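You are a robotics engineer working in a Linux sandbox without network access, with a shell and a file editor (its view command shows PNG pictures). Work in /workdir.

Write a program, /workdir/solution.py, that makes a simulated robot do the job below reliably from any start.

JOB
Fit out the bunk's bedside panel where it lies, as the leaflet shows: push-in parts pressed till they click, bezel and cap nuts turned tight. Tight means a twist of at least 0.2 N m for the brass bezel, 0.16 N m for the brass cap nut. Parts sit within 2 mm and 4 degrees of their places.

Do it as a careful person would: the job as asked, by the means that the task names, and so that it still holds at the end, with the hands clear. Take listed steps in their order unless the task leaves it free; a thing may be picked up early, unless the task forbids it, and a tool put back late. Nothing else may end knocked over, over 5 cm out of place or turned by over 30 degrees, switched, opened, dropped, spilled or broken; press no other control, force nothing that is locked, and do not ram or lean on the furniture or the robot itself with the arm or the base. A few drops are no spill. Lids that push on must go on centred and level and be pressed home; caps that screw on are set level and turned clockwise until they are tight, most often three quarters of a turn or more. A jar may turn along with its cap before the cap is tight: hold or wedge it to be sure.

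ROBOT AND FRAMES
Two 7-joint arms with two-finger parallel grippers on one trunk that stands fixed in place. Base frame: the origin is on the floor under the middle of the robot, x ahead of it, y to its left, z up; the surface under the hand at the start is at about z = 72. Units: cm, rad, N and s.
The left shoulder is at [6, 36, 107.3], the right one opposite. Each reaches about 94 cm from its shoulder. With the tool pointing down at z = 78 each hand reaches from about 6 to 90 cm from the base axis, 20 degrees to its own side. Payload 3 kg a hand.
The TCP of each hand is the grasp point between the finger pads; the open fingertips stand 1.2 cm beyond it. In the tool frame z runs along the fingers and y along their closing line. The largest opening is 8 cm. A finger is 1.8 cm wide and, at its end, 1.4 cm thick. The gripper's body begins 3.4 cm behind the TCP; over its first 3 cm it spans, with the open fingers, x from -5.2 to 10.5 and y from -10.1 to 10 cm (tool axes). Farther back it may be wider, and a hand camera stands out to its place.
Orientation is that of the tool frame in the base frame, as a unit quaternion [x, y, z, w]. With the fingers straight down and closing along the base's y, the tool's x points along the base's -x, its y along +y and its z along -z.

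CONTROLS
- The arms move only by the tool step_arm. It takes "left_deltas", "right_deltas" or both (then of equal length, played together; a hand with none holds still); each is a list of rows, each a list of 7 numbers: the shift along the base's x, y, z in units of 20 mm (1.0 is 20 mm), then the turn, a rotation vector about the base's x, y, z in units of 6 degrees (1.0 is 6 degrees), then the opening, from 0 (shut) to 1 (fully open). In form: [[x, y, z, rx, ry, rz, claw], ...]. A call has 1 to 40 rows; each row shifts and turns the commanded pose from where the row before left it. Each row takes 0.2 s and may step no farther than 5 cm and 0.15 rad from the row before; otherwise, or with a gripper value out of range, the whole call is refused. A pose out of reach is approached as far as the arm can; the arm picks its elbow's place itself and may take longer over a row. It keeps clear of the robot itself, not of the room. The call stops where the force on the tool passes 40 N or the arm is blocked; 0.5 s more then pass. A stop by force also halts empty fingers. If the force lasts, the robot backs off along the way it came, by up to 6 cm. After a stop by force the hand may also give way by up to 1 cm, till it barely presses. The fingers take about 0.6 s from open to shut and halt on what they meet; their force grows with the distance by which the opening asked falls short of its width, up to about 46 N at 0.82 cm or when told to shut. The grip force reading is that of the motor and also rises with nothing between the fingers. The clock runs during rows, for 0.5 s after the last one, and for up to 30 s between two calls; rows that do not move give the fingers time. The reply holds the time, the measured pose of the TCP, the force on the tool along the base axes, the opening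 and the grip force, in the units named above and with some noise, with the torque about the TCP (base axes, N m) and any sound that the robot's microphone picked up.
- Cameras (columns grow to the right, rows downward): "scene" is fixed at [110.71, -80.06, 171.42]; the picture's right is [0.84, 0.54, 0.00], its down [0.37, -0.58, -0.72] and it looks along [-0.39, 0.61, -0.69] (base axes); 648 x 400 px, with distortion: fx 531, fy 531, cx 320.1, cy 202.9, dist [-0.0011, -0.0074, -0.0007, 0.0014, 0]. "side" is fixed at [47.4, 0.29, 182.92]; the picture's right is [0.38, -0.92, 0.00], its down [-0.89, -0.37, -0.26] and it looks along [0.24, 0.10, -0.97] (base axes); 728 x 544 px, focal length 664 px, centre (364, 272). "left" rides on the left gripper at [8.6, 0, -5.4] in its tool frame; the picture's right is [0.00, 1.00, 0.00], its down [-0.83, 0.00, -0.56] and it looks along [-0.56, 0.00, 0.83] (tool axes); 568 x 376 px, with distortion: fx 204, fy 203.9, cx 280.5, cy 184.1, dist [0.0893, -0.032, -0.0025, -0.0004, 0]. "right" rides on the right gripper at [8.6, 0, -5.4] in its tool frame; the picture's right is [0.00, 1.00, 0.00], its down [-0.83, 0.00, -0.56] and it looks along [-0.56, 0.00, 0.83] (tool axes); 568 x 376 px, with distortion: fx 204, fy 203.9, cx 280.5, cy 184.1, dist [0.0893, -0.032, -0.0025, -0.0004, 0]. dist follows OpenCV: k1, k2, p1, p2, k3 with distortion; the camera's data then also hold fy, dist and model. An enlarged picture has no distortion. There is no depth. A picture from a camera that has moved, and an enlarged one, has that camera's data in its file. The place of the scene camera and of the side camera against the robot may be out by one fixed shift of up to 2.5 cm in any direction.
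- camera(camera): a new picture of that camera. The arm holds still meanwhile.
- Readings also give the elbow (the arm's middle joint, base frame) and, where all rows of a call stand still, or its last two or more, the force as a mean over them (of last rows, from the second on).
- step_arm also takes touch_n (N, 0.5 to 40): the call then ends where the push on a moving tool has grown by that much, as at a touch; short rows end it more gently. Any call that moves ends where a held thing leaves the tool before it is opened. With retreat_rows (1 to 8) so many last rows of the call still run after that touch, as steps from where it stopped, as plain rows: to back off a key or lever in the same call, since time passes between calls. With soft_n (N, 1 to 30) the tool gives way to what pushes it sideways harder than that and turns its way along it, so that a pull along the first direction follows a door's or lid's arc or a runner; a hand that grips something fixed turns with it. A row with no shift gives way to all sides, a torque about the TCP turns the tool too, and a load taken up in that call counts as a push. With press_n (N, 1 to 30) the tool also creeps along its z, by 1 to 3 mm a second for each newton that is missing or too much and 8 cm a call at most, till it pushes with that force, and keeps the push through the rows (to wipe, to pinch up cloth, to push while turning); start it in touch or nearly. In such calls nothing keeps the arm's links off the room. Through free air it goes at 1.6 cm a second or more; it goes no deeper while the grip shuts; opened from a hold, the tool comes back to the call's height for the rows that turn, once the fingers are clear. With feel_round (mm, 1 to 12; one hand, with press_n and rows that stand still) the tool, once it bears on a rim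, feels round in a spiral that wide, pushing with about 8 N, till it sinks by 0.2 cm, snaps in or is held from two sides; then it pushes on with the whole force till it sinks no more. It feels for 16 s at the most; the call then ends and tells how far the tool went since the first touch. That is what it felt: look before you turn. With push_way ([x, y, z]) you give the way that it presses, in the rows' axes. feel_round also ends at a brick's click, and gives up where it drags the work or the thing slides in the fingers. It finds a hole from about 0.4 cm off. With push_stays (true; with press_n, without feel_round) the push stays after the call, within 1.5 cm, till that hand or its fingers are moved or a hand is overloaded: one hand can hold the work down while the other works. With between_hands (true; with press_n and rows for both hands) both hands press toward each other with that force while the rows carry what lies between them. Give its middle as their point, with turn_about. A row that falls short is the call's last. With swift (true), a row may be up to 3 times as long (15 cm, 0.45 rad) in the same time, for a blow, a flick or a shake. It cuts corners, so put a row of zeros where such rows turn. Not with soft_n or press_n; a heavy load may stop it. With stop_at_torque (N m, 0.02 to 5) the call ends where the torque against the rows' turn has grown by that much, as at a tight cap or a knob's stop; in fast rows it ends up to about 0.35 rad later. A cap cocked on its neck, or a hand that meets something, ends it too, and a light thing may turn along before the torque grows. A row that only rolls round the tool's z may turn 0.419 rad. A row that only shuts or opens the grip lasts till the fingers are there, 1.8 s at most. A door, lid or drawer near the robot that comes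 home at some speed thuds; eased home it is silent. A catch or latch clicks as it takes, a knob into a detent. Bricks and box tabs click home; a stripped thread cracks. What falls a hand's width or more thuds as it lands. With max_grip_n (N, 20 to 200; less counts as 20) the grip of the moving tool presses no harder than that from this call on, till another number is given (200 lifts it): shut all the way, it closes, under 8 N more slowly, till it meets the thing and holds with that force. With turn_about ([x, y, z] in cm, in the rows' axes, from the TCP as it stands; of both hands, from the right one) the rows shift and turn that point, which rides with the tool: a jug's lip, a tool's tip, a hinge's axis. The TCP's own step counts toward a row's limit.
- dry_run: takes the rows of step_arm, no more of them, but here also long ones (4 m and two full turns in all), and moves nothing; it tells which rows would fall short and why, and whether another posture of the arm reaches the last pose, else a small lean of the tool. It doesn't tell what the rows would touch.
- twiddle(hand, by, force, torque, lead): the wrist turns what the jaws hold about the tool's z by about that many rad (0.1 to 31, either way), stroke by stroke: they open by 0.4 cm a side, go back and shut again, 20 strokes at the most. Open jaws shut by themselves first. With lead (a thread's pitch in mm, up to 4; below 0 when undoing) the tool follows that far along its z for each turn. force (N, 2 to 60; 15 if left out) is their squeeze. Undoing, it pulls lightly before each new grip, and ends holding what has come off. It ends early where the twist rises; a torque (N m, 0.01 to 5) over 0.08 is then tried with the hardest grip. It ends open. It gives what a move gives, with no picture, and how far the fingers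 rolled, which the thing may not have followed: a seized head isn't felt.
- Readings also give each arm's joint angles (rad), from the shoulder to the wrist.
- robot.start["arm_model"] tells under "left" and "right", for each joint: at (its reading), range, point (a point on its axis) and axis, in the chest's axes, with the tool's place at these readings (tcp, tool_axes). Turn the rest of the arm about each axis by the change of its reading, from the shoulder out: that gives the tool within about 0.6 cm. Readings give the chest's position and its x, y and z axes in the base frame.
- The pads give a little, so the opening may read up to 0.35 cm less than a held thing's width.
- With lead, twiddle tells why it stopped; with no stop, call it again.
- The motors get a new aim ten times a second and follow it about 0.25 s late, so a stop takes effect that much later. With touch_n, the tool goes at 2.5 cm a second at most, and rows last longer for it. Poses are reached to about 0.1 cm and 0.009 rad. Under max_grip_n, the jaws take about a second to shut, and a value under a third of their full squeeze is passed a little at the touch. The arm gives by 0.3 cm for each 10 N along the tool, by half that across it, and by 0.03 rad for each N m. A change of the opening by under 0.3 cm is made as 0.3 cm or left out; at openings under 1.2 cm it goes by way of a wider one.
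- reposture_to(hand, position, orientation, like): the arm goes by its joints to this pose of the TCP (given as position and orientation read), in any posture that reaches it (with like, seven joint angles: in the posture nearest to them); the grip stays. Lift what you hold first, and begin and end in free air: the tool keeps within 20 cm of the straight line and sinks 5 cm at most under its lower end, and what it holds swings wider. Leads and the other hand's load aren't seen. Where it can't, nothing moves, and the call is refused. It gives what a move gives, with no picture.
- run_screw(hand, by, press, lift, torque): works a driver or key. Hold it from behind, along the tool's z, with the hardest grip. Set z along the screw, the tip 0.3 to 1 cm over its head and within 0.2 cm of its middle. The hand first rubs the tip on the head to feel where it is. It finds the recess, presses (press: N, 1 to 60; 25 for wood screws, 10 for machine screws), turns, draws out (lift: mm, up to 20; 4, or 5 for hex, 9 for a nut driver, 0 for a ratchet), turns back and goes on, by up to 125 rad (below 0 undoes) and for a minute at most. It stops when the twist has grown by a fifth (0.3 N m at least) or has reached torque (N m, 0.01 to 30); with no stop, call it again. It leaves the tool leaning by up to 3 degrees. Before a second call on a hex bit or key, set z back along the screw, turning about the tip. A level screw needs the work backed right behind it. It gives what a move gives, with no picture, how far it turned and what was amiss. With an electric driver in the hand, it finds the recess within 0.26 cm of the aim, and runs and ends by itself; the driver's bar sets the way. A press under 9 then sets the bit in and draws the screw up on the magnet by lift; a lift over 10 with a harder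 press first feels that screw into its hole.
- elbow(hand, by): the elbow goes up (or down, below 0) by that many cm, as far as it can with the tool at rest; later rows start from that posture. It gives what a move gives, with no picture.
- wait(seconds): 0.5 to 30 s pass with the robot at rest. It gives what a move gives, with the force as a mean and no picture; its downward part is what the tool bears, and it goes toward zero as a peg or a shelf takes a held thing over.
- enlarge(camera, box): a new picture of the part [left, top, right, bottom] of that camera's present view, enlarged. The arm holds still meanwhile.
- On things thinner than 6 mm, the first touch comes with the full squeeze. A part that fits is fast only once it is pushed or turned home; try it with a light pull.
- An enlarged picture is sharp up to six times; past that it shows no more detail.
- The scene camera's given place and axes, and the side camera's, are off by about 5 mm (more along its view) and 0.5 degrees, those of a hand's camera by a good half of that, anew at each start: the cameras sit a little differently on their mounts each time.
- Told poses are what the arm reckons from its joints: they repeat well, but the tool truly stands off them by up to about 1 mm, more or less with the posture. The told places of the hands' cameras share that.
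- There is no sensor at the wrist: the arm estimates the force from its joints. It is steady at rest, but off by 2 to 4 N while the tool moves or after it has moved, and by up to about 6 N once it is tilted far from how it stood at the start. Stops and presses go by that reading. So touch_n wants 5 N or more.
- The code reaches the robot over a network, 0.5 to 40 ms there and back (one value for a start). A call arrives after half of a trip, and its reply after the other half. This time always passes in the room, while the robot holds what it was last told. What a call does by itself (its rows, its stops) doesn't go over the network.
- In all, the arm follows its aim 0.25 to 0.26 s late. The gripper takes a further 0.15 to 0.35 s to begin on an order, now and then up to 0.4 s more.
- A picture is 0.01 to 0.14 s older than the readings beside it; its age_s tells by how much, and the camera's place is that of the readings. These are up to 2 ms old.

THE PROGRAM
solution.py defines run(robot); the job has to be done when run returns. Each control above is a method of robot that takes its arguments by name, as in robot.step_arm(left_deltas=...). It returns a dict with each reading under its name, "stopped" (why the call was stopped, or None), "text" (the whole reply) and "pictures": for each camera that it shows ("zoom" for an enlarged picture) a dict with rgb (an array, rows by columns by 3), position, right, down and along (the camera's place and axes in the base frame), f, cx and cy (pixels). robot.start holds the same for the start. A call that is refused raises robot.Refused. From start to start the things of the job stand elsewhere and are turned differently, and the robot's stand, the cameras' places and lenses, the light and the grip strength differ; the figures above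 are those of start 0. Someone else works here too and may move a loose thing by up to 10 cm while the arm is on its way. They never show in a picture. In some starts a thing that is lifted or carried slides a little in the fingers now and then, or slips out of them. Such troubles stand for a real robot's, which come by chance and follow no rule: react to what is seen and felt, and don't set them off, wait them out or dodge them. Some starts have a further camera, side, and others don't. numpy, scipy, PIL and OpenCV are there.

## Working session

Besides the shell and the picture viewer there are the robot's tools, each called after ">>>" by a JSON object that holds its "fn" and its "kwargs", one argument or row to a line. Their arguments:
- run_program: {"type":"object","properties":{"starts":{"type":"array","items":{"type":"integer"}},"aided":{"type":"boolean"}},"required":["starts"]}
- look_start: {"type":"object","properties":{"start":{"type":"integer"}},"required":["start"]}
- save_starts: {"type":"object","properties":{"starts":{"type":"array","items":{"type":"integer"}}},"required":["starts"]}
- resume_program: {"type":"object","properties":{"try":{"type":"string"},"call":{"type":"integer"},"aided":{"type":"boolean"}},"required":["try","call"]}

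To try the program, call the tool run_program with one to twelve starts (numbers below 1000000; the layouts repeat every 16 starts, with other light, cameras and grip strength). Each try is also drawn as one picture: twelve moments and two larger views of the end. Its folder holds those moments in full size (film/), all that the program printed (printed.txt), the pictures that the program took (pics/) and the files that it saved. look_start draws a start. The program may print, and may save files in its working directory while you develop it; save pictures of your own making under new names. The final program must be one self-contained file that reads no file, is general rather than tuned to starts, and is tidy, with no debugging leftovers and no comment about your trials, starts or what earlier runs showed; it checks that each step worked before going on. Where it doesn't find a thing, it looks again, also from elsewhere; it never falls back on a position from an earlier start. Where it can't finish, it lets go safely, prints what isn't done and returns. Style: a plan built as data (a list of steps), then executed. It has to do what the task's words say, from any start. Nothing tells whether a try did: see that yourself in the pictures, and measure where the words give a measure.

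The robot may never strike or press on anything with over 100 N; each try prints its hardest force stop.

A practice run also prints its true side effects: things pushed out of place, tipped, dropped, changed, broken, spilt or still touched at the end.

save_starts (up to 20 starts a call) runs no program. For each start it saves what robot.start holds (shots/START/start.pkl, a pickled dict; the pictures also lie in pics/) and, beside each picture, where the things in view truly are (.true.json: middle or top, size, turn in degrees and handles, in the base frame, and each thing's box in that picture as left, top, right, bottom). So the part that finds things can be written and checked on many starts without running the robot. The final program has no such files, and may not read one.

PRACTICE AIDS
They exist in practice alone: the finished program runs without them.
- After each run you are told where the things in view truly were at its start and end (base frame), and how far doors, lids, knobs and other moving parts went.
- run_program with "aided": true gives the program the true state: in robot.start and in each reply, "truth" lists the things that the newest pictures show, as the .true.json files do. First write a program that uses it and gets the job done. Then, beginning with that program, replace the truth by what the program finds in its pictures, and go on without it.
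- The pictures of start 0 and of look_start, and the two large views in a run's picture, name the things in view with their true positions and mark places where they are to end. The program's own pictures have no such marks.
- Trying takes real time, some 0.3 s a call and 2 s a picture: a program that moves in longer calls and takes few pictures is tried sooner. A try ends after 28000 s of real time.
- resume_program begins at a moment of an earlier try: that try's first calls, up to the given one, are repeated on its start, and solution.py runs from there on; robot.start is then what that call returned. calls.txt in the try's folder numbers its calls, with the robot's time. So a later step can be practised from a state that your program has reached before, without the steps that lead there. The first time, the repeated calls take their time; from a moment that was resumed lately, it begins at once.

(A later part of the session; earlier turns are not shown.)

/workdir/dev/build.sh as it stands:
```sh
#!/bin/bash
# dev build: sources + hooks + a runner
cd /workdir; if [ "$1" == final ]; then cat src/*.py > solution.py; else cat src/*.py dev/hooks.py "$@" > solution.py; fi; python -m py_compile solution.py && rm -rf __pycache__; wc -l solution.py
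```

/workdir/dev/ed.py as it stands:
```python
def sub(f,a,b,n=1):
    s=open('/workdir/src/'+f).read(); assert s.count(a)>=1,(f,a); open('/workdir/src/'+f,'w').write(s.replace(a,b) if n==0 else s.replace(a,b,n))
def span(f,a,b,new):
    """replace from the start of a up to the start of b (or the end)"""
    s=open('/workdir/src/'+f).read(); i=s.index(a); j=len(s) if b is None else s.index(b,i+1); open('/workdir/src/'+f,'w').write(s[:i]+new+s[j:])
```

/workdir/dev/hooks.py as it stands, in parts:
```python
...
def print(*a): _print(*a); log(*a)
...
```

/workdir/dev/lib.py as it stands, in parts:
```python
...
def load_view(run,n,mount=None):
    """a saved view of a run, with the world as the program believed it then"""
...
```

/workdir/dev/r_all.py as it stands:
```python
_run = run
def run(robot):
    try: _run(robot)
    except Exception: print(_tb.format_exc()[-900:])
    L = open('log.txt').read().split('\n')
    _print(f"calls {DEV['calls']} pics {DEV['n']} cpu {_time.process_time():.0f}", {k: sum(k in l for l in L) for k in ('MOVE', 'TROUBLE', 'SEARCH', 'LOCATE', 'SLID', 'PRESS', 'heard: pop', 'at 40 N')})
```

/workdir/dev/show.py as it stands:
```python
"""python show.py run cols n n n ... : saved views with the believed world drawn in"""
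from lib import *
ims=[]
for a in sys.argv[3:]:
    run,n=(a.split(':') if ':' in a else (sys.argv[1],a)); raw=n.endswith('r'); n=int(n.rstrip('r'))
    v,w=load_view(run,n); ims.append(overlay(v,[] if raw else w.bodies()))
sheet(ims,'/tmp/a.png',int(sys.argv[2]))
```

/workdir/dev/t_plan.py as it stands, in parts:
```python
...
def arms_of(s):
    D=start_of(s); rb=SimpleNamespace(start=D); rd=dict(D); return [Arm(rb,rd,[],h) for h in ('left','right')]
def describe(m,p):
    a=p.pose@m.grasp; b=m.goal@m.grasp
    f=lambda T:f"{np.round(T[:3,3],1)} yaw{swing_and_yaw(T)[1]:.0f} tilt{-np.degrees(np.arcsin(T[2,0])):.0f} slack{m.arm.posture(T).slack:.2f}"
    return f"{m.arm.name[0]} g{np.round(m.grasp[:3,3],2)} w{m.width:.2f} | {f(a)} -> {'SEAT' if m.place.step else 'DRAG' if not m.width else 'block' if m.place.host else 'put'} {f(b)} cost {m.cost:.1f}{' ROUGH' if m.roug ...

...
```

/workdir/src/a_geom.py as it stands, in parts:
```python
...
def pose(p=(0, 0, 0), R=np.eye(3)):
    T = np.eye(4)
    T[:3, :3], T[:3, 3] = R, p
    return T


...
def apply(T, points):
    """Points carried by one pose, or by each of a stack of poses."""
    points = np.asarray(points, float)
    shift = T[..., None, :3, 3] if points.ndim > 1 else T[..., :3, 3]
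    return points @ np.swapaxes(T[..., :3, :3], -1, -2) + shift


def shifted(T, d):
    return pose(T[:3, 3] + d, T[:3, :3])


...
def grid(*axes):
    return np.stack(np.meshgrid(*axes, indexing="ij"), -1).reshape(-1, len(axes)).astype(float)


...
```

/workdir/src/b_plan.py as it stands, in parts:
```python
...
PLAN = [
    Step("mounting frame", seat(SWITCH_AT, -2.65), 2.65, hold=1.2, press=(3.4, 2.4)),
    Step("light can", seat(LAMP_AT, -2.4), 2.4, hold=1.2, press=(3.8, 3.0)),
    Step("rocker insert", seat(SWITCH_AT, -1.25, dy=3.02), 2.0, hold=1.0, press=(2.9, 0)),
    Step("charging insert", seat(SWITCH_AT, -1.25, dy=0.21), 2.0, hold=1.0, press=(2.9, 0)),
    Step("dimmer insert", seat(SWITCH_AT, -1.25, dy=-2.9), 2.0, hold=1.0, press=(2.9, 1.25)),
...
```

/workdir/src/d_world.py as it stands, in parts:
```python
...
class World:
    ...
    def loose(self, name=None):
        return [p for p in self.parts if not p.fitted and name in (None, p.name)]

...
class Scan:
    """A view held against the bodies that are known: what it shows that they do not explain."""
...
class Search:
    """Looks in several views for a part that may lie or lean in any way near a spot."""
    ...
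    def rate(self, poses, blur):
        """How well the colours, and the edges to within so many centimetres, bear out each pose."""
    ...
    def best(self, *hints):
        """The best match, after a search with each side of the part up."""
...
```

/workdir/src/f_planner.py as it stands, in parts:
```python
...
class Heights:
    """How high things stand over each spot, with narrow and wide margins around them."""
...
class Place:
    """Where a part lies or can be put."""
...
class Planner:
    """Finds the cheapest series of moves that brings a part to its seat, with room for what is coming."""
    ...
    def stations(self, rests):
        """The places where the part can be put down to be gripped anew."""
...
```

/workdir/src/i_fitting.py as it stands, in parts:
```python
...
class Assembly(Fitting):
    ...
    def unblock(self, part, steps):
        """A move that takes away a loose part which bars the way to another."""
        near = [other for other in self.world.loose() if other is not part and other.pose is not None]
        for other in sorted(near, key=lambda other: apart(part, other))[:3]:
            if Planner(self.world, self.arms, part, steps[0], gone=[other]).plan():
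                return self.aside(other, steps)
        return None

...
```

View /workdir/runs/049_start147/film.png

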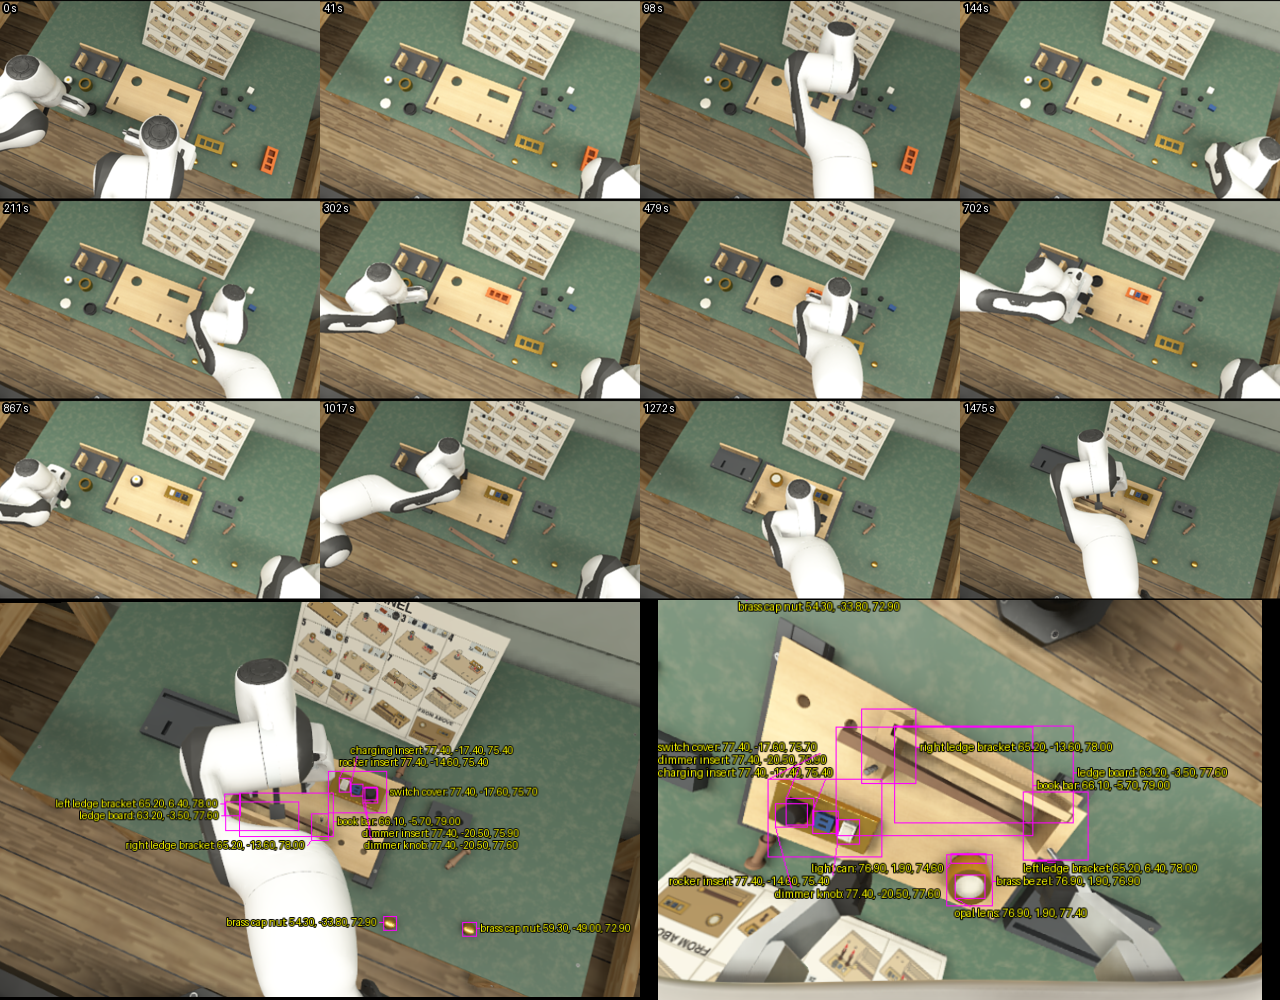

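```bash
cd /workdir; cat /tmp/o3 | tail; cat src/f_planner.py
```

```text
031_start31 ge bracket 150 err0.15 tilt 27/28 q0.85 c-0.01
031_start31 ge bracket 173 err0.19 tilt 27/28 q0.84 c-0.08
031_start9 book bar 182 err0.13 tilt 1/180 q0.89 c0.82
031_start9 book bar 194 err0.06 tilt 15/164 q0.92 c0.58
037_start4 ss cap nut 164 err3.59 tilt 6/0 q0.17 c0.11
048_start143 ge bracket 129 err10.65 tilt 3/0 q0.46 c0.06
048_start146 ge bracket 139 err11.29 tilt 91/0 q0.46 c0.02
048_start146 edge board 153 err0.78 tilt 25/17 q0.67 c0.48
048_start148 edge board 182 err0.53 tilt 5/5 q0.84 c0.12
048_start148 edge board 191 err0.49 tilt 18/17 q0.72 c0.38


# -------------------------------------------------------- room for the hand

def ring(r, z):
    return np.array([turn(Z, a) @ (r, 0, z) for a in range(0, 360, 30)])


FINGER_POINTS = np.vstack([grid([-0.9, 0, 0.9], [0, 0.72, 1.45], [1.2]),
                           grid([-0.9, 0.9], [0, 0.72, 1.45], [0.3, -0.6]),
                           grid([-1.1, 0, 1.1], [2.05], [-1.4]), grid([-1.2, 0, 1.2], [1.2, 2.0, 2.7], [-2.3])])
BODY_POINTS = np.vstack([grid([-2, 0, 2], spread(-10, 10, 1.7), [-3.45]),
                         grid([-2.2, 2.2], spread(-10, 10, 2), [-7, -10.5]),
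                         grid([-5.2, -3.6], [-1.5, 0, 1.5], [-4.2, -6.3, -8.5]),
                         *[grid([x], [-1.3, 0, 1.3], [z]) for x, z in ((9.64, -4.7), (7.56, -6.1), (11.04, -6.77))],
                         [(4.5, 0, -8.3), (6.5, 0, -7.3)], ring(4.7, -11), ring(4.7, -14), ring(4.7, -17)])
SLIDE = 2.8  # how much lower a part may come to hang when it slides in the fingers
CELL, MAP_CORNER, MAP_CELLS = 0.1, np.array([30.0, -85.0]), np.array([1000, 1700])


def finger_points(tools, widths, gaps):
    """Points around the room that the fingers sweep between a width and a wider gap."""
    half = np.where(FINGER_POINTS[:, 1] > 0.3, np.reshape(gaps, (-1, 1)), np.reshape(widths, (-1, 1))) / 2
    one = FINGER_POINTS + half[..., None] * Y
    return apply(tools, np.concatenate([one, one * [1, -1, 1]], 1))


def cells_of(P):
    return np.clip(np.rint((P[..., :2] - MAP_CORNER) / CELL).astype(int), 0, MAP_CELLS - 1)


@cache
def tops_of(shape, packed_pose):
    """The cells that a shape covers and its height over each."""
    body = Body("", shape, "", np.frombuffer(packed_pose).reshape(4, 4))
    cells = cells_of(apply(body.pose, shape.corners))
    rows, columns = (np.arange(low, high + 1) for low, high in zip(cells.min(0), cells.max(0)))
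    spots = grid(rows, columns, [0]) * CELL + [*MAP_CORNER, 150]
    tops = 150 - body.cast(spots, np.tile(-Z, (len(spots), 1)))
    return np.ix_(rows, columns), tops.reshape(len(rows), len(columns))


class Heights:
    """How high things stand over each spot, with narrow and wide margins around them."""

    def __init__(self, world, but=(), coming=()):
        self.floor = world.table_z
        self.exact = np.full(MAP_CELLS, self.floor, np.float32)
        for body in [*world.bodies(but), *coming]:
            window, tops = tops_of(body.shape, body.pose.tobytes())
            self.exact[window] = np.maximum(self.exact[window], tops)
        self.tight, self.roomy, self.wide = (cv2.dilate(self.exact, np.ones((n, n), np.uint8)) for n in (3, 15, 81))

    @staticmethod
    def over(tops, P):
        cells = cells_of(P)
        return P[..., 2] - tops[cells[..., 0], cells[..., 1]]

    def room(self, arm, tools, widths, gaps):
        """How far each tool could sink before it comes too near to something, and what crowding costs."""
        fingers, body = finger_points(tools, widths, gaps), apply(tools, BODY_POINTS)
        tips = self.over(self.tight, fingers).min(1)
        hand = np.minimum(self.over(self.roomy, body).min(1),
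                          self.over(self.wide, arm.posture(tools).housing).min(1) - 5.6)
        beside = self.over(self.roomy, fingers).min(1) < np.minimum(tips, 0.3) - 0.1
        crowding = 0.8 * beside + 0.5 * np.clip((0.3 - tips) / 0.2, 0, 1) + 2 * np.clip((0.8 - hand) / 0.55, 0, 1)
        return np.minimum(tips - 0.1, hand - 0.25), crowding

    def clear_above(self, arm, tool, least):
        """The pose so far above another, or farther, at which the fingers have room at any opening."""
        gaps = spread(0, OPEN, 1)
        return raised(tool, max(least, 0.5 - self.room(arm, np.array([tool] * len(gaps)), gaps, gaps)[0].min()))

    def hidden(self, tools, spot):
        """Whether something stands between the hand's camera and a spot."""
        eyes = apply(tools, MOUNT[:3, 3])[:, None]
        return self.over(self.tight, spot + spread(0.15, 0.9, 0.07)[:, None] * (eyes - spot)).min(1) < 0

    def cruise(self, arm, way):
        """The poses of a way, raised until the hand and what it holds clear everything.

        A part is carried no higher than it has to be, so that it does not fall far if it slips.
        """
        tools = np.array(way)
        hand = [finger_points(tools, 0, OPEN), finger_points(tools, 0, arm.opening), apply(tools, BODY_POINTS)]
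        load = [apply(tools @ arm.grip, arm.held.shape.hull)] if arm.held else []
        near = cv2.dilate(self.roomy, np.ones((21, 21), np.uint8))
        room = np.min([np.minimum(self.over(near, P) - margin, P[..., 2] - self.floor - 4.3).min(1)
                       for points, margin in ((hand, 1.2), (load, SLIDE)) for P in points], 0)
        rows = np.arange(len(way))
        fall = (1.5 if arm.held else 0) * np.maximum(abs(rows - rows[:, None]) - 1, 0)
        levels = (np.where(room < 0, tools[:, 2, 3] - room, 0) - fall).max(1)
        return [raised(tool, max(level - tool[2, 3], 0)) for tool, level in zip(way, levels)]


# ------------------------------------------------------------------- grasps

@dataclass
class Grasps:
    tools: np.ndarray   # in the part's frame
    widths: np.ndarray
    gaps: np.ndarray    # the opening with which the fingers come and go
    costs: np.ndarray


class Contact:
    """How the pads of many tools meet a shape when they close on it from a gap."""

    def __init__(self, shape, tools, gap=OPEN, spacing=0.3):
        pad = grid(spread(-0.85, 0.85, spacing), [0], spread(-0.55, 1.15, spacing))
        lines = np.repeat(tools[:, :3, 1], len(pad), 0)
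        depths = [shape.cast(apply(tools, pad + side * gap / 2 * Y).reshape(-1, 3), -side * lines) for side in (1, -1)]
        faces = gap / 2 - np.minimum(depths, 99).reshape(2, len(tools), len(pad))
        outer = faces.max(2)
        touches = faces > outer[..., None] - 0.06
        spots = (touches[..., None] * pad).sum(2) / touches.sum(2)[..., None]
        radii = touches * norm(pad - spots[:, :, None])
        self.tools, self.widths = tools.copy(), outer.sum(0)
        self.tools[:, :3, 3] += tools[:, :3, 1] * (outer[0] - outer[1])[:, None] / 2
        self.spot, self.skew = spots.mean(0), norm(spots[0] - spots[1])
        self.span, self.moment = radii.max(2).min(0), radii.mean(2).min(0)
        self.hull = apply(np.linalg.inv(self.tools), shape.hull)

    @property
    def sound(self):
        """Whether the pads have a hold and no other part of the hand is in the way."""
        hull = self.hull
        by_finger = hull * [1, 0, 1] + (np.abs(hull) - self.widths[:, None, None] / 2) * Y
        clear = (PALM.distance(hull).min(1) > 0.25) & (norm(hull - MOUNT[:3, 3]).min(1) > 3.0)
        for link, T in FINGER[1:]:
            clear &= link.distance(apply(inv(T), by_finger)).min(1) > 0
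        return clear & (self.widths > 0.4) & (self.widths < OPEN - 0.7) & (self.span > 0.22)

    @property
    def costs(self):
        return 0.5 / (0.25 + self.span) + 0.05 / (0.03 + self.moment) + abs(self.spot[:, 0])


def pinch_grasps(shape, axis, points, web=None):
    """The grasps that close along one axis of a shape, from all round that axis.

    To pinch the web between a pocket and the part's end, the fingers open by just that much and go in from above.
    """
    tools = np.array([pose(p, np.array([np.cross(y, z), y, z]).T) for p in points for y in (axis, -axis)
                      for z in (turn(axis, a) @ np.roll(axis, 1) for a in range(0, 360, 15))])
    contact = Contact(shape, tools, 2.0 if web else OPEN, 0.15 if web else 0.3)
    tools, widths, sound = contact.tools, contact.widths, contact.sound & (contact.skew < (0.5 if web else 0.1))
    gaps = np.minimum(widths + web if web else np.full(len(tools), np.ptp(shape.hull @ axis) + 1.0), OPEN)
    if web:
        on_the_way = finger_points(tools, gaps, gaps) + grid([0], [-0.15, 0.15], spread(0, 1.5, 0.1))[:, None, None]
        sound &= (shape.distance(on_the_way).min((0, 2)) > -0.02) & (lean_of(tools) < 35)
    lever = norm(np.cross(shape.middle - apply(tools, contact.spot[:, None])[:, 0], tools[:, :3, 1]))
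    out_of_sight = np.maximum(contact.hull[..., 0].max(1) - 8.5, 0)
    costs = contact.costs + 0.15 * lever + 0.6 * out_of_sight + 3.0 * bool(web)
    return [values[sound] for values in (tools, widths, gaps, costs)]


@cache
def grasps_of(kind):
    pinches = [pinch_grasps(kind.shape, *pinch) for pinch in kind.pinches]
    return Grasps(*(np.concatenate(values) for values in zip(*pinches)))


def rough_grasps(part, arms, heights):
    """Grasps for a part at the end of the reach or in a corner: on whatever edges and faces the pads can meet."""
    arm = min(arms, key=lambda arm: norm(arm.shoulder - part.middle))
    points, tools = apply(part.pose, part.shape.hull), []
    far = norm(arm.shoulder - part.middle) > 85
    bearings = heading(part.middle - arm.shoulder) + (spread(-60, 60, 6) if far else spread(-180, 174, 6))
    for bearing, lean, side in itertools.product(bearings, spread(0, 45, 4) if far else (0, 15, 30), (1, -1)):
        own = points @ turn(Z, bearing)
        (near, right, low), (beyond, left, top) = own.min(0), own.max(0)
        if left - right < OPEN - 0.5:
            spots = grid(spread(near, beyond, max(0.35, (beyond - near) / 14)), [(left + right) / 2],
                         spread(low + 1.4, top + 1.1, 0.3)) @ turn(Z, bearing).T
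            tools += [pointing(p, bearing + 90 - 90 * side, side * lean) for p in spots]
    tools = np.reshape(tools, (-1, 4, 4))
    tools = tools[np.isfinite(arm.posture(tools).cost)]
    tools = tools[::len(tools) // 12000 + 1]
    extents = np.ptp(tools[:, :3, 1] @ points.T, axis=1)
    tools = tools[heights.room(arm, tools, extents, extents + 1)[0] > 0]
    contact = Contact(part.shape, inv(part.pose) @ tools[::len(tools) // 2500 + 1], spacing=0.15)
    extents = np.ptp(contact.hull[..., 1], axis=1)
    short, skew = 1 - contact.widths / extents, contact.skew / extents
    sound = contact.sound & (short < 0.06) & (skew < 0.4)
    costs = contact.costs + 30 * short + 3 * skew + 0.3 * abs(contact.hull[..., 0].mean(1))
    best = np.argsort(np.where(sound, costs, np.inf))[:min(sound.sum(), 500)]
    return Grasps(contact.tools[best], contact.widths[best], np.minimum(extents[best] + 1, OPEN), costs[best])


# ---------------------------------------------------------- planning a move

SPINS = np.array([placed(yaw=yaw) for yaw in range(0, 360, 15)])
SPOTS = np.vstack([grid([-9.0, -1.5, 9.0], [-16, -8, 0.5, 8, 16], [0]),
                   grid([-14, -6], [-38, -29, 29, 38], [-PANEL_HEIGHT])])
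MOVE_COST = 4.0


@dataclass
class Place:
    """Where a part lies or can be put."""
    pose: np.ndarray
    cost: float = 0.0
    host: Body = None       # what it goes into
    travel: float = 0.0     # how far it goes into that
    hold: float = 0.0       # how far it has to be in before it may be let go
    step: Step = None       # the step of the plan, if this is its seat
    spare: float = 0.0      # how far above this place the hand may run out of room

    def poses(self, kind):
        """The poses that all come to the same here."""
        alike = kind.alike if self.step else []
        return self.pose @ (SPINS if kind.round else np.array([np.eye(4), *alike]))


@dataclass
class Move:
    """A part is carried to a place, or, with no width between the fingers, dragged there under their tips."""
    part: Part
    arm: Arm
    grasp: np.ndarray   # the tool's pose in the part's frame
    width: float
    gap: float
    place: Place
    goal: np.ndarray    # the part's pose there
    cost: float
    rough: bool = True  # whether the part may turn as the fingers close

    @property
    def entered(self):
        """Whether the part is already in the hole that it is meant for."""
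        offset = (self.part.pose - self.goal)[:3, 3]
        return bool(self.place.host) and norm(offset[:2]) < 1 and offset[2] < self.place.travel + 0.3


def cheapest(moves):
    return min((move for move in moves if move and np.isfinite(move.cost)), key=lambda move: move.cost, default=None)


class Planner:
    """Finds the cheapest series of moves that brings a part to its seat, with room for what is coming."""

    def __init__(self, world, arms, part, step, coming=(), gone=()):
        self.world, self.arms, self.part, self.kind = world, arms, part, part.kind
        self.grasps, self.heights = grasps_of(part.kind), Heights(world, [part, *gone], coming)
        spare = 0 if step.how == "screw" else step.travel - step.hold
        self.seat = Place(world.panel.pose @ step.seat, 0.0, world.panel, step.travel, step.hold, step, spare)

    def rate(self, place, grasps, heights):
        """For each arm and grasp: what it costs to hold the part so at a place, and the tool's pose for that."""
        step, tools = place.step, place.poses(self.kind)[:, None] @ grasps.tools
        leans, rolls = lean_of(tools), abs(tools[..., 2, 1])
        most = 61 if step is None else 1 if step.how == "screw" else 46
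        foot = place.pose[:3, 3] + place.travel * Z if place.host else apply(place.pose, self.kind.shape.middle)
        costs = np.full((len(self.arms), *leans.shape), np.inf)
        for a, arm in enumerate(self.arms):
            k, g = np.nonzero((leans < most) & (rolls < (0.2 if place.host else 0.55)))
            strain = arm.posture(tools[k, g]).cost
            k, g, strain = (values[np.isfinite(strain)] for values in (k, g, strain))
            if len(k):
                room, crowding = heights.room(arm, tools[k, g], grasps.widths[g], grasps.gaps[g])
                blind = heights.hidden(pose((place.travel + 2) * Z) @ tools[k, g], foot + 0.3 * Z)
                overhead = norm((apply(tools[k, g], MOUNT[:3, 3]) - foot)[:, :2]) < 3
                sight = np.array([leans[k, g], rolls[k, g], np.maximum(-tools[k, g, 2, 0], 0), blind, overhead]).T @ (
                    (0.17, 8, 4, 3, 0) if step else (0.015, 8, 0.5, 1.5, 4 * bool(place.host)))
                short = (room < 0) * (1 - 0.5 * room)
                turning = (8 * norm(grasps.tools[g, :2, 3]) + 2 * strain) * bool(step and step.how == "screw")
                costs[a, k, g] = np.where(room < -place.spare, np.inf, strain + crowding + sight + short + turning)
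        return costs.min(1), tools[costs.argmin(1), np.arange(len(grasps.tools))]

    def stations(self, rests):
        """The places where the part can be put down to be gripped anew."""
        kind, heights, places = self.kind, self.heights, []
        for rest, spot in itertools.product(rests, SPOTS):
            hull = apply(rest, kind.shape.hull)
            feet, on_end = hull[hull[:, 2] < 0.06], abs(rest[2, 2]) > 0.9
            footing = np.ptp(feet[:, :2], axis=0).max() / hull[:, 2].max()
            rolls = kind.round and not on_end
            for yaw in [] if footing < 0.2 else [0] if kind.round and on_end else range(0, 360, 30):
                T = self.world.panel.pose @ placed(*spot, yaw)
                towards_edge = abs((T @ rest)[1, 2]) * (self.part.name != "peg")
                borne = (np.abs(heights.over(heights.exact, apply(T, feet))) < 0.1).mean() > 0.95
                if borne and heights.over(heights.roomy, apply(T, hull)).min() > -0.05 and self.on_table(apply(T, hull)):
                    places.append(Place(T @ rest, rolls * (1.5 + 12 * towards_edge) + 3 * (footing < 0.48)))
        if self.part.name == "peg":
            block = self.world.block
            places += [Place(block.pose @ placed(0, y, 0.4), 0.0, block, 1.4, 1.2) for y in (-2.4, 2.4)]
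        return places

    def on_table(self, points):
        return apply(inv(self.world.panel.pose), points)[:, 0].min() > -18.5

    def routes(self, rests):
        """Places to go to, each with the least cost of the moves that are still needed from there."""
        places = [self.seat, *self.stations(rests)]
        holds = np.array([self.rate(place, self.grasps, self.heights)[0] for place in places])
        costs, onward = [place.cost for place in places], np.r_[0, np.full(len(places) - 1, np.inf)]
        for _ in range(4):
            ends = (holds + (onward + costs)[:, None, None]).min(0) + self.grasps.costs + MOVE_COST
            onward[1:] = (holds[1:] + ends).min((1, 2))
        return [(cost, place) for cost, place in zip(onward + costs, places) if np.isfinite(cost)]

    def grip_cost(self, shift=0.0):
        """What it costs to grip the part where it lies, or after a shift."""
        picks, _ = self.rate(Place(shifted(self.part.pose, shift)), self.grasps, self.heights)
        return (picks + self.grasps.costs).min()

    def best_move(self, routes, grasps, heights):
        part, best = self.part, None
        picks, pick_tools = self.rate(Place(part.pose), grasps, heights)
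        for tool in part.failures:
            picks += 3.0 * (np.abs(pick_tools - tool).max((2, 3)) < 0.5)
        picks += grasps.costs + MOVE_COST
        for onward, place in sorted(routes, key=lambda route: route[0]):
            if onward + picks.min() >= (best.cost if best else np.inf):
                break
            holds, tools = self.rate(place, grasps, self.heights)
            a, g = np.unravel_index((picks + holds).argmin(), picks.shape)
            grasp = inv(part.pose) @ pick_tools[a, g]
            best = cheapest([best, Move(part, self.arms[a], grasp, grasps.widths[g], grasps.gaps[g], place,
                                        tools[a, g] @ inv(grasp), picks[a, g] + holds[a, g] + onward,
                                        grasps is not self.grasps)])
        return best

    def plan(self, aside=False):
        """The move to make next, or None if the part cannot be brought to its seat."""
        kind, up, panel_z = self.kind, self.part.pose[2, :3], self.world.panel.pose[2, 3]
        heights = Heights(self.world, [self.part]) if aside else self.heights
        direct = None if aside else self.best_move([(0, self.seat)], self.grasps, heights)
        if direct and direct.cost < 9.5:
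            return direct

        def as_it_lies(T):
            return T[2, :3] @ up > 0.9 or kind.round and abs(T[2, 2] - up[2]) < 0.2

        for rests in ([rest for rest in kind.rests if rest[2, 2] > 0.99 or as_it_lies(rest)], kind.rests):
            routes = self.routes(rests)
            if aside:
                routes = [(cost + 5 * (place.pose[2, 3] > panel_z - 0.1), place) for cost, place in routes
                          if not place.step]
            move = self.best_move(routes, self.grasps, heights)
            if routes and (move is None or move.arm.posture(self.part.pose @ move.grasp).slack < 0.5):
                rough = rough_grasps(self.part, self.arms, heights)
                level = [(cost, replace(place, spare=1.2)) for cost, place in routes
                         if not place.host and as_it_lies(place.pose)]
                move = cheapest([move, self.best_move(level, rough, heights) if len(rough.tools) else None])
            if move:
                return move
        return None

    def drag(self):
        """A move that drags the part to where it can be gripped, or None."""
        part, heights, moves = self.part, self.heights, []
        hull = apply(part.pose, part.shape.hull)
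        depths = part.cast(part.middle + grid([-0.7, 0, 0.7], [-0.7, 0, 0.7], [20]), np.tile(-Z, (9, 1)))
        crown = part.middle + max(20 - depths.min(), 0) * Z
        tools = np.array([pointing(crown, yaw, tilt) @ pose((-0.9 * np.sign(tilt), 0, -1.2))
                          for yaw in range(0, 360, 30) for tilt in range(-45, 46, 15)])
        awkward = 0.02 * lean_of(tools) + 0.5 * np.minimum(np.ptp(tools[:, :3, 1] @ hull.T, axis=1), 7)
        for far, bearing in itertools.product((2, 3.5, 6, 9), range(0, 360, 20)):
            shift = turn(Z, bearing) @ (far, 0, 0)
            free = heights.over(heights.exact, hull + spread(0.1, 1, 0.1)[:, None, None] * shift).min() > -0.15
            grip = self.grip_cost(shift) if free and self.on_table(hull + shift) else np.inf
            for arm in self.arms if np.isfinite(grip) else []:
                costs = grip + 0.2 * far + 0.15 * np.ptp(hull @ unit(shift)) + 2 * MOVE_COST + awkward
                for way in (pose(t * shift) @ tools for t in (0, 0.5, 1)):
                    room, crowding = heights.room(arm, way, 0, 0)
                    costs += np.where(room > 0, (arm.posture(way).cost + crowding) / 3, np.inf)
                goal = shifted(part.pose, shift)
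                moves.append(Move(part, arm, inv(part.pose) @ tools[costs.argmin()], 0, 0, Place(goal), goal, costs.min()))
        return cheapest(moves)

    def fetch(self):
        """A move that takes the part out into the open, where there is room to drag or topple it, or None."""
        places = [place for place in self.stations(self.kind.rests)
                  if place.pose[2, 3] < self.world.panel.pose[2, 3] and not place.host]
        return self.best_move([(place.cost, place) for place in places], self.grasps, self.heights)

    def somewhere(self, move):
        """A move that puts the part down from the grip in which it is held."""
        grasp = inv(move.arm.grip)
        grasps = Grasps(grasp[None], np.array([move.width]), np.array([move.gap]), np.zeros(1))
        a, moves = self.arms.index(move.arm), []
        for place in self.stations(self.kind.rests):
            holds, tools = self.rate(place, grasps, self.heights)
            cost = holds[a, 0] + place.cost + 0.05 * norm(place.pose[:3, 3] - self.part.middle)
            if not place.host:
                moves.append(replace(move, grasp=grasp, place=place, goal=tools[a, 0] @ inv(grasp), cost=cost, rough=True))
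        back = self.part.former
        return cheapest(moves) or replace(move, grasp=grasp, place=Place(back), goal=back, rough=True)
```

```bash
cd /workdir/dev; python show.py 049_start147 2 187 188 189 190; cat t_bar.py
```

```text
from t_case import *
v,w=load_view('048_start147',192); p=w.loose('book bar')[0]
m=Search([Scan(*load_view('048_start147',n)[:1],w,[p]) for n in (189,190,191)],p,np.array([65.5,-0.6,75.6]),Heights(w,[p])).best(); p.pose=m.pose
arms=arms_of(3)
for i in range(4):
    for way in (Planner.plan,Planner.drag,Planner.fetch):
        t=time.time(); mv=way(Planner(w,arms,p,PLAN[13])); print(way.__name__, mv and describe(mv,p), f'{time.time()-t:.1f}s')
        if mv: break
    if not mv or not mv.width: break
    p.pose=mv.goal; print('   up',p.pose[2,:3])
```

View /tmp/a.png

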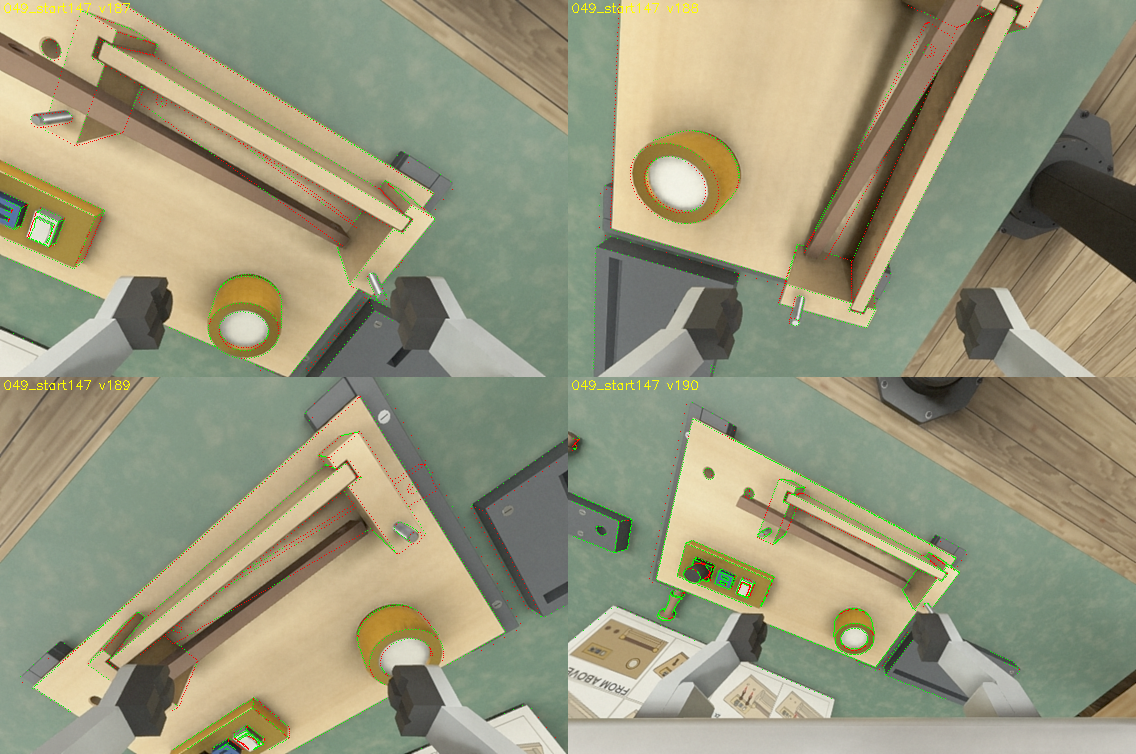

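```bash
cd /workdir; sed -n '/^class Assembly/,$p' src/i_fitting.py; cat dev/t_case.py; grep -n '"book bar"' -A8 src/b_parts.py | head -40
```

```text
class Assembly(Fitting):
    """Works through the plan, and starts a step afresh where it goes wrong."""

    def coming(self, steps):
        """The parts of some steps as they will sit."""
        return [Body(step.part, KINDS[step.part].shape, "", self.world.panel.pose @ step.seat) for step in steps]

    def aside(self, part, steps):
        """A move that takes the part of a later step to a place where it can wait."""
        n = [step.part for step in steps].index(part.name)
        return Planner(self.world, self.arms, part, steps[n], self.coming(steps[:n])).plan(aside=True)

    def make_room(self, steps):
        """A move that frees the part of a later step where the first step would shut it in."""
        world, coming = self.world, self.coming(steps[:1])
        for part in world.loose():
            if part.pose is not None and part.name != steps[0].part and apart(part, coming[0]) < 13:
                if np.isinf(Planner(world, self.arms, part, steps[0], coming).grip_cost()):
                    if move := self.aside(part, steps) or Planner(world, self.arms, part, steps[0]).drag():
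                        return move
        return None

    def unblock(self, part, steps):
        """A move that takes away a loose part which bars the way to another."""
        near = [other for other in self.world.loose() if other is not part and other.pose is not None]
        for other in sorted(near, key=lambda other: apart(part, other))[:3]:
            if Planner(self.world, self.arms, part, steps[0], gone=[other]).plan():
                return self.aside(other, steps)
        return None

    def next_move(self, steps):
        """The move to make for the first of these steps."""
        parts = self.find(self.world.loose(steps[0].part))
        planners = [Planner(self.world, self.arms, part, steps[0]) for part in parts]
        for way in (Planner.plan, lambda planner: self.unblock(planner.part, steps), Planner.drag, Planner.fetch):
            if move := cheapest(map(way, planners)):
                return move
        for planner in planners:
            planner.part.forget()
        raise Trouble(f"there is no way to grip the {steps[0].part}")

    def carry(self, move):
        """Makes one move; gives whether its part is home after it."""
        arm, part = move.arm, move.part
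        if not move.width:
            self.drag(move)
        elif not self.pick(move):
            return False
        elif move.place.step:
            part.step = move.place.step if self.fit(arm, move) else None
        elif move.place.host:
            self.enter(arm, move)
            self.lay(arm, move.goal)
            self.let_go(arm, part, move.gap)
            part.pose = move.goal
        else:
            self.put_down(arm, move)
        return part.fitted

    def recover(self, move):
        """Gets the hand free after a trouble, putting down what it still holds, and looks for the part anew."""
        arm = move.arm
        arm.stay(10)  # fingers that have lost their part take that long to shut
        if arm.held and arm.gripping:
            self.set_aside(move)
        else:
            arm.held = None
            arm.stay(3, max(arm.asked, move.gap))
        self.look_again(arm, move.part)

    def set_aside(self, move):
        """Puts the held part down wherever its grip allows."""
        arm = move.arm
        self.reach(arm, raised(arm.pose, 2))
        with suppress(Trouble):
            self.check_grip(arm, arm.zoom(apply(arm.held.pose, arm.held.shape.corners), 0.9))
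        self.put_down(arm, Planner(self.world, self.arms, move.part, PLAN[0]).somewhere(move))

    def complete(self, steps):
        """Does the first of these steps."""
        trouble, misfits = None, 0
        for _ in range(16):
            try:
                if self.unfinished:
                    self.recover(self.unfinished)
                self.unfinished = None
                move = self.unfinished = self.make_room(steps) or self.next_move(steps)
                home, self.unfinished = self.carry(move), None
                if home:
                    return self.latch_again(move.part.middle)
                misfits += bool(move.place.step)
                if misfits > 3:
                    raise DeadEnd(f"the {move.part.name} does not go home")
            except Trouble as latest:
                if isinstance(latest, DeadEnd) or str(latest) == str(trouble) and not self.unfinished:
                    raise
                trouble = latest
        raise trouble or Trouble(f"the {steps[0].part} does not get to its seat")

    def stand_back(self):
        """Puts down what is still held and takes both hands away."""
        for _ in range(3):
            with suppress(Trouble):
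                if self.unfinished and self.unfinished.arm.held:
                    self.set_aside(self.unfinished)
        for arm in self.busy_first:
            with suppress(Trouble):
                self.park(arm)


def run(robot):
    assembly, todo = Assembly(robot), list(PLAN)
    try:
        assembly.survey()
        while todo:
            assembly.complete(todo)
            del todo[0]
    except Trouble as trouble:
        print(f"Stopped, because {trouble}. Not fitted: {', '.join(step.part for step in todo)}.")
    else:
        print("The panel is fitted out.")
    assembly.stand_back()
from t_plan import *
import pickle
def state_world(path):
    d=pickle.load(open(path,'rb')); w=World(); w.table_z=d['table_z']
    for k,T in d['fixtures'].items(): getattr(w,k).pose=T
    for p,(T,f) in zip(w.parts,d['parts']): p.pose,p.step=T,(min([s for s in PLAN if s.part==p.name],key=lambda s:norm((w.panel.pose@s.seat-T)[:3,3])) if f else None)
    return w
def upto(w,n):
    for p,st in list(zip(w.parts,PLAN))[:n]: p.pose=w.panel.pose@st.seat; p.step=st
    return w
def chain(w,arms,p,st):
    for i in range(5):
        t=time.time(); m=Planner(w,arms,p,st).plan()
        if m is None: print('  NO PLAN',p.name,p.middle,f'{time.time()-t:.1f}s'); return False
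        print(' ',p.name[-12:].ljust(12),describe(m,p),f'roll{np.degrees(np.arcsin((p.pose@m.grasp)[2,1])):.0f} {time.time()-t:.1f}s'); p.pose=m.goal
        if m.place.step: return True
def topview(w,out,box=(45,105,-65,65),extra=()):
    H=Heights(w); a=cells_of(np.array([box[0],box[2],0.])); b=cells_of(np.array([box[1],box[3],0.]))
    im=cv2.applyColorMap(np.clip((H.exact[a[0]:b[0],a[1]:b[1]]-w.table_z)*25,0,255).astype(np.uint8),cv2.COLORMAP_TURBO)[::-1,::-1,::-1]
    return np.ascontiguousarray(im)
if __name__=='__main__':
    w=state_world('../runs/023_start1/s17.state'); chain(w,arms_of(1),w.loose('peg')[0],PLAN[17]); ims=[topview(state_world('../runs/023_start1/s17.state'),0)]
    w=state_world('../runs/023_start9/s7.state'); ims.append(topview(w,0)); chain(w,arms_of(9),w.loose('opal lens')[0],PLAN[7])
    w=upto(true_world(10),13); ims.append(topview(w,0)); chain(w,arms_of(10),w.parts[13],PLAN[13])
    for s in (13,15):
        w=upto(true_world(s),6); ims.append(topview(w,0)); chain(w,arms_of(s),w.parts[6],PLAN[6])
    sheet([cv2.resize(i,None,fx=.65,fy=.65) for i in ims],'/tmp/a.png',2)
143:    "book bar": Kind(
144-        Shape(box(22.4, 1.8, 0, 1.0), *bore(0.34, 0, 1, (10, 0)), *bore(0.34, 0, 1, (-10, 0))),
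145-        "brown", [Z, Y],
146-        [(Y, grid([-9, -7, -5, -3, 0, 3, 5, 7, 9], [0], [-0.4, 0.5, 1.4, 1.6])),
147-         (Z, grid([-9, -6, -3, 0, 3, 6, 9], [-0.7, 0, 0.7], [0.5]))],
148-        reversible=True, alike=HALF_TURN),
149-}
```

```bash
cd /workdir/dev; cat > /tmp/tb.py <<'E'
from t_case import *
v,w=load_view('049_start147',190); p=w.loose('book bar')[0]
m=Search([Scan(*load_view('049_start147',n)[:1],w,[p]) for n in (187,188,189)],p,np.array([66.18,-0.85,75.62]),Heights(w,[p])).best(); p.pose=m.pose
print(p.pose.round(2))
pickle.dump(p.pose,open('/tmp/barpose.pkl','wb'))
arms=arms_of(3)
pl=Planner(w,arms,p,PLAN[13])
picks,tools=pl.rate(Place(p.pose),pl.grasps,pl.heights)
print(np.isfinite(picks).sum(1), len(pl.grasps.tools))
for a in range(2):
  for g in np.nonzero(np.isfinite(picks[a]))[0][:12]: print(a,g,pl.grasps.tools[g][:3,3].round(2),pl.grasps.tools[g][:3,2].round(2),pl.grasps.widths[g].round(2),picks[a,g].round(2))
for way in (Planner.plan,Planner.drag,Planner.fetch):
    t=time.time(); mv=way(Planner(w,arms,p,PLAN[13])); print(way.__name__, mv and describe(mv,p), f'{time.time()-t:.1f}s')
print([ (pl_.pose[:3,3].round(1),pl_.pose[2,:3].round(1)) for pl_ in pl.stations(p.kind.rests)][:40])
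E
PYTHONPATH=. python /tmp/tb.py
```

```text
Traceback (most recent call last):
  File "/tmp/tb.py", line 1, in <module>
    from t_case import *
  File "/workdir/dev/t_case.py", line 1, in <module>
    from t_plan import *
  File "/workdir/dev/t_plan.py", line 1, in <module>
    from lib import *
  File "/workdir/dev/lib.py", line 6, in <module>
    exec(compile(open(_f).read(), _f, 'exec'), globals())
    ~~~~^^^^^^^^^^^^^^^^^^^^^^^^^^^^^^^^^^^^^^^^^^^^^^^^^
  File "/workdir/src/a_geom.py", line 15, in <module>
    import cv2
ModuleNotFoundError: No module named 'cv2'
```

```bash
cd /workdir/dev; cat > /tmp/e1.py <<'E'
from ed import *
sub('b_parts.py','(Z, grid([-9, -6, -3, 0, 3, 6, 9], [-0.7, 0, 0.7], [0.5]))','(Z, grid([-10.5, -9, -6, -3, 0, 3, 6, 9, 10.5], [-1.3, -0.7, 0, 0.7, 1.3], [0.5]))')
sub('i_fitting.py','''        for way in (Planner.plan, lambda planner: self.unblock(planner.part, steps), Planner.drag, Planner.fetch):
''','''        on_table = all(apply(part.pose, part.shape.hull)[:, 2].min() < self.world.table_z + 0.5 for part in parts)
        last_resorts = (Planner.drag, Planner.fetch) if on_table else (Planner.fetch, Planner.drag)
        for way in (Planner.plan, lambda planner: self.unblock(planner.part, steps), *last_resorts):
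''')
E
export PYTHONPATH=.:$PYTHONPATH; python /tmp/e1.py
cat > /tmp/tb.py <<'E'
from t_case import *
v,w=load_view('049_start147',190); p=w.loose('book bar')[0]
T=pickle.load(open('/tmp/barpose.pkl','rb'))
arms=arms_of(3)
for dx in (0,-0.5,-1.0,-1.7):
  p.pose=shifted(T,np.array([dx,0,0]))
  pl=Planner(w,arms,p,PLAN[13])
  picks,tools=pl.rate(Place(p.pose),pl.grasps,pl.heights)
  print(dx,np.isfinite(picks).sum(1), len(pl.grasps.tools))
  for way in (Planner.plan,Planner.fetch):
    t=time.time(); mv=way(Planner(w,arms,p,PLAN[13])); print('  ',way.__name__, mv and describe(mv,p), f'{time.time()-t:.1f}s')
E
python /tmp/tb.py
```

```text
0 [30 60] 1654
   plan None 3.5s
   fetch r g[6.  1.3 0.5] w1.00 | [ 65.6 -10.8  81.9] yaw84 tilt-16 slack13.34 -> put [ 66.1 -52.5  74.2] yaw90 tilt-0 slack17.03 cost 6.2 0.3s
-0.5 [28 58] 1654
   plan None 3.6s
   fetch r g[6.  1.3 0.5] w1.00 | [ 65.1 -10.8  81.9] yaw84 tilt-16 slack13.77 -> put [ 66.1 -52.5  74.2] yaw90 tilt-0 slack17.03 cost 6.2 0.3s
-1.0 [40 85] 1654
   plan None 3.5s
   fetch r g[6.  1.3 0.5] w1.00 | [ 64.6 -10.8  81.9] yaw84 tilt-16 slack14.21 -> put [ 66.1 -52.5  74.2] yaw90 tilt-0 slack17.03 cost 6.2 0.3s
-1.7 [44 89] 1654
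   plan None 3.6s
   fetch r g[6.  1.3 0.5] w1.00 | [ 63.9 -10.8  81.9] yaw84 tilt-16 slack14.81 -> put [ 66.1 -52.5  74.2] yaw90 tilt-0 slack17.03 cost 6.2 0.3s
```

```bash
cd /workdir; cat dev/r_tmp.py; dev/build.sh dev/r_tmp.py dev/r_all.py
```

```text
def run(robot):
    b = load_state(Assembly, robot, '/workdir/runs/048_start147/s13.state'); w = b.world
    arm = b.arms[1]; arm.call('wait', seconds=0.5); arm.parked = False; b.arms[1 - 1].parked = True
    part = w.loose('book bar')[0]; part.forget(); part.last_seen = np.array([64.9, -5.8, 79])
    b.look_again(arm, part)
    do_steps(b, 13, 14); b.stand_back()
2515 solution.py
```

>>> {"fn": "resume_program", "kwargs": {
  "try": "048_start147",
  "call": 699
}}

```text
start 147: the program ran to its end; ended at 2339 s after 321 calls; force stops 0; side effects: none; picture: runs/050_start147/film.png
truly, at the start (base frame, cm): opal lens middle [56.2, 27.2, 72.6], turned 78.0 degrees; ledge board middle [83.4, 23.5, 74.9], turned -90.0 degrees; book bar middle [54.8, -14.4, 72.5], turned 79.0 degrees; light can middle [57.8, 15.5, 73.9], turned -173.0 degrees; lamp module middle [66.1, 30.7, 73.4], turned -17.0 degrees; brass bezel middle [67.3, 22.8, 73.5], turned -81.0 degrees; mounting frame middle [65.9, -60.9, 73.7], turned -1.0 degrees; rocker insert middle [92.7, -45.9, 72.8], turned -9.0 degrees; charging insert middle [85.2, -48.8, 73.0], turned -100.0 degrees; dimmer insert middle [88.2, -35.2, 73.2], turned -159.0 degrees; switch cover middle [63.3, -36.9, 72.6], turned -87.0 degrees; dimmer knob middle [87.5, -43.2, 72.8], turned -88.0 degrees; left ledge bracket middle [75.9, 28.5, 76.7], turned -90.0 degrees; brass cap nut middle [59.3, -49.0, 72.9], turned -91.0 degrees; right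 ledge bracket middle [75.9, 18.5, 76.7], turned -90.0 degrees; brass cap nut middle [54.3, -33.8, 72.9], turned 109.0 degrees
truly, at the end (base frame, cm): opal lens middle [76.9, 1.9, 77.4], turned 92.0 degrees; ledge board middle [63.2, -3.5, 77.6], turned -90.0 degrees; book bar middle [66.7, -46.8, 72.9], turned 88.0 degrees; brass bezel middle [76.9, 1.9, 76.9], turned -13.0 degrees; rocker insert middle [77.4, -14.6, 75.4], turned -90.0 degrees; charging insert middle [77.4, -17.4, 75.4], turned -90.0 degrees; dimmer insert middle [77.4, -20.5, 75.9], turned -90.0 degrees; switch cover middle [77.4, -17.6, 75.7], turned -90.0 degrees; dimmer knob middle [77.4, -20.5, 77.6], turned -163.0 degrees; left ledge bracket middle [65.2, 6.4, 78.0], turned -90.0 degrees; brass cap nut middle [59.3, -49.0, 72.9], turned -91.0 degrees; right ledge bracket middle [65.2, -13.6, 78.0], turned -90.0 degrees; brass cap nut middle [54.3, -33.8, 72.9], turned 109.0 degrees; turned peg middle [72.5, -42.4, 73.0], turned 153.0 degrees; turned peg middle [87.9, -24.9, 73.0], turned 92.0 degrees; bedside panel middle [71.9, -8.6, 74.1], turned -90.0 degrees
 try: r = f(self, *a, **k)
             ~^^^^^^^^^^^^^^^
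  File "solution.py", line 2318, in carry
    elif not self.pick(move):
             ~~~~~~~~~^^^^^^
  File "solution.py", line 1960, in pick
    self.reach(arm, raised(arm.pose, 2.5))
    ~~~~~~~~~~^^^^^^^^^^^^^^^^^^^^^^^^^^^^
  File "solution.py", line 1721, in reach
    reply = arm.follow([*way, goal], opening) if way else arm.go(goal, opening, stride=3.0)
                                                          ~~~~~~^^^^^^^^^^^^^^^^^^^^^^^^^^^
  File "solution.py", line 1243, in go
    return self.follow(self.way(self.pose, goal, stride) + [goal] * rest, opening, **options)
           ~~~~~~~~~~~^^^^^^^^^^^^^^^^^^^^^^^^^^^^^^^^^^^^^^^^^^^^^^^^^^^^^^^^^^^^^^^^^^^^^^^
  File "solution.py", line 1236, in follow
    raise Slip(f"the {lost.name} slipped out of the fingers")
<run_path>.Slip: the book bar slipped out of the fingers

calls 1002 pics 290 cpu 510 {'MOVE': 16, 'TROUBLE': 1, 'SEARCH': 0, 'LOCATE': 16, 'SLID': 0, 'PRESS': 0, 'heard: pop': 0, 'at 40 N': 0}
```

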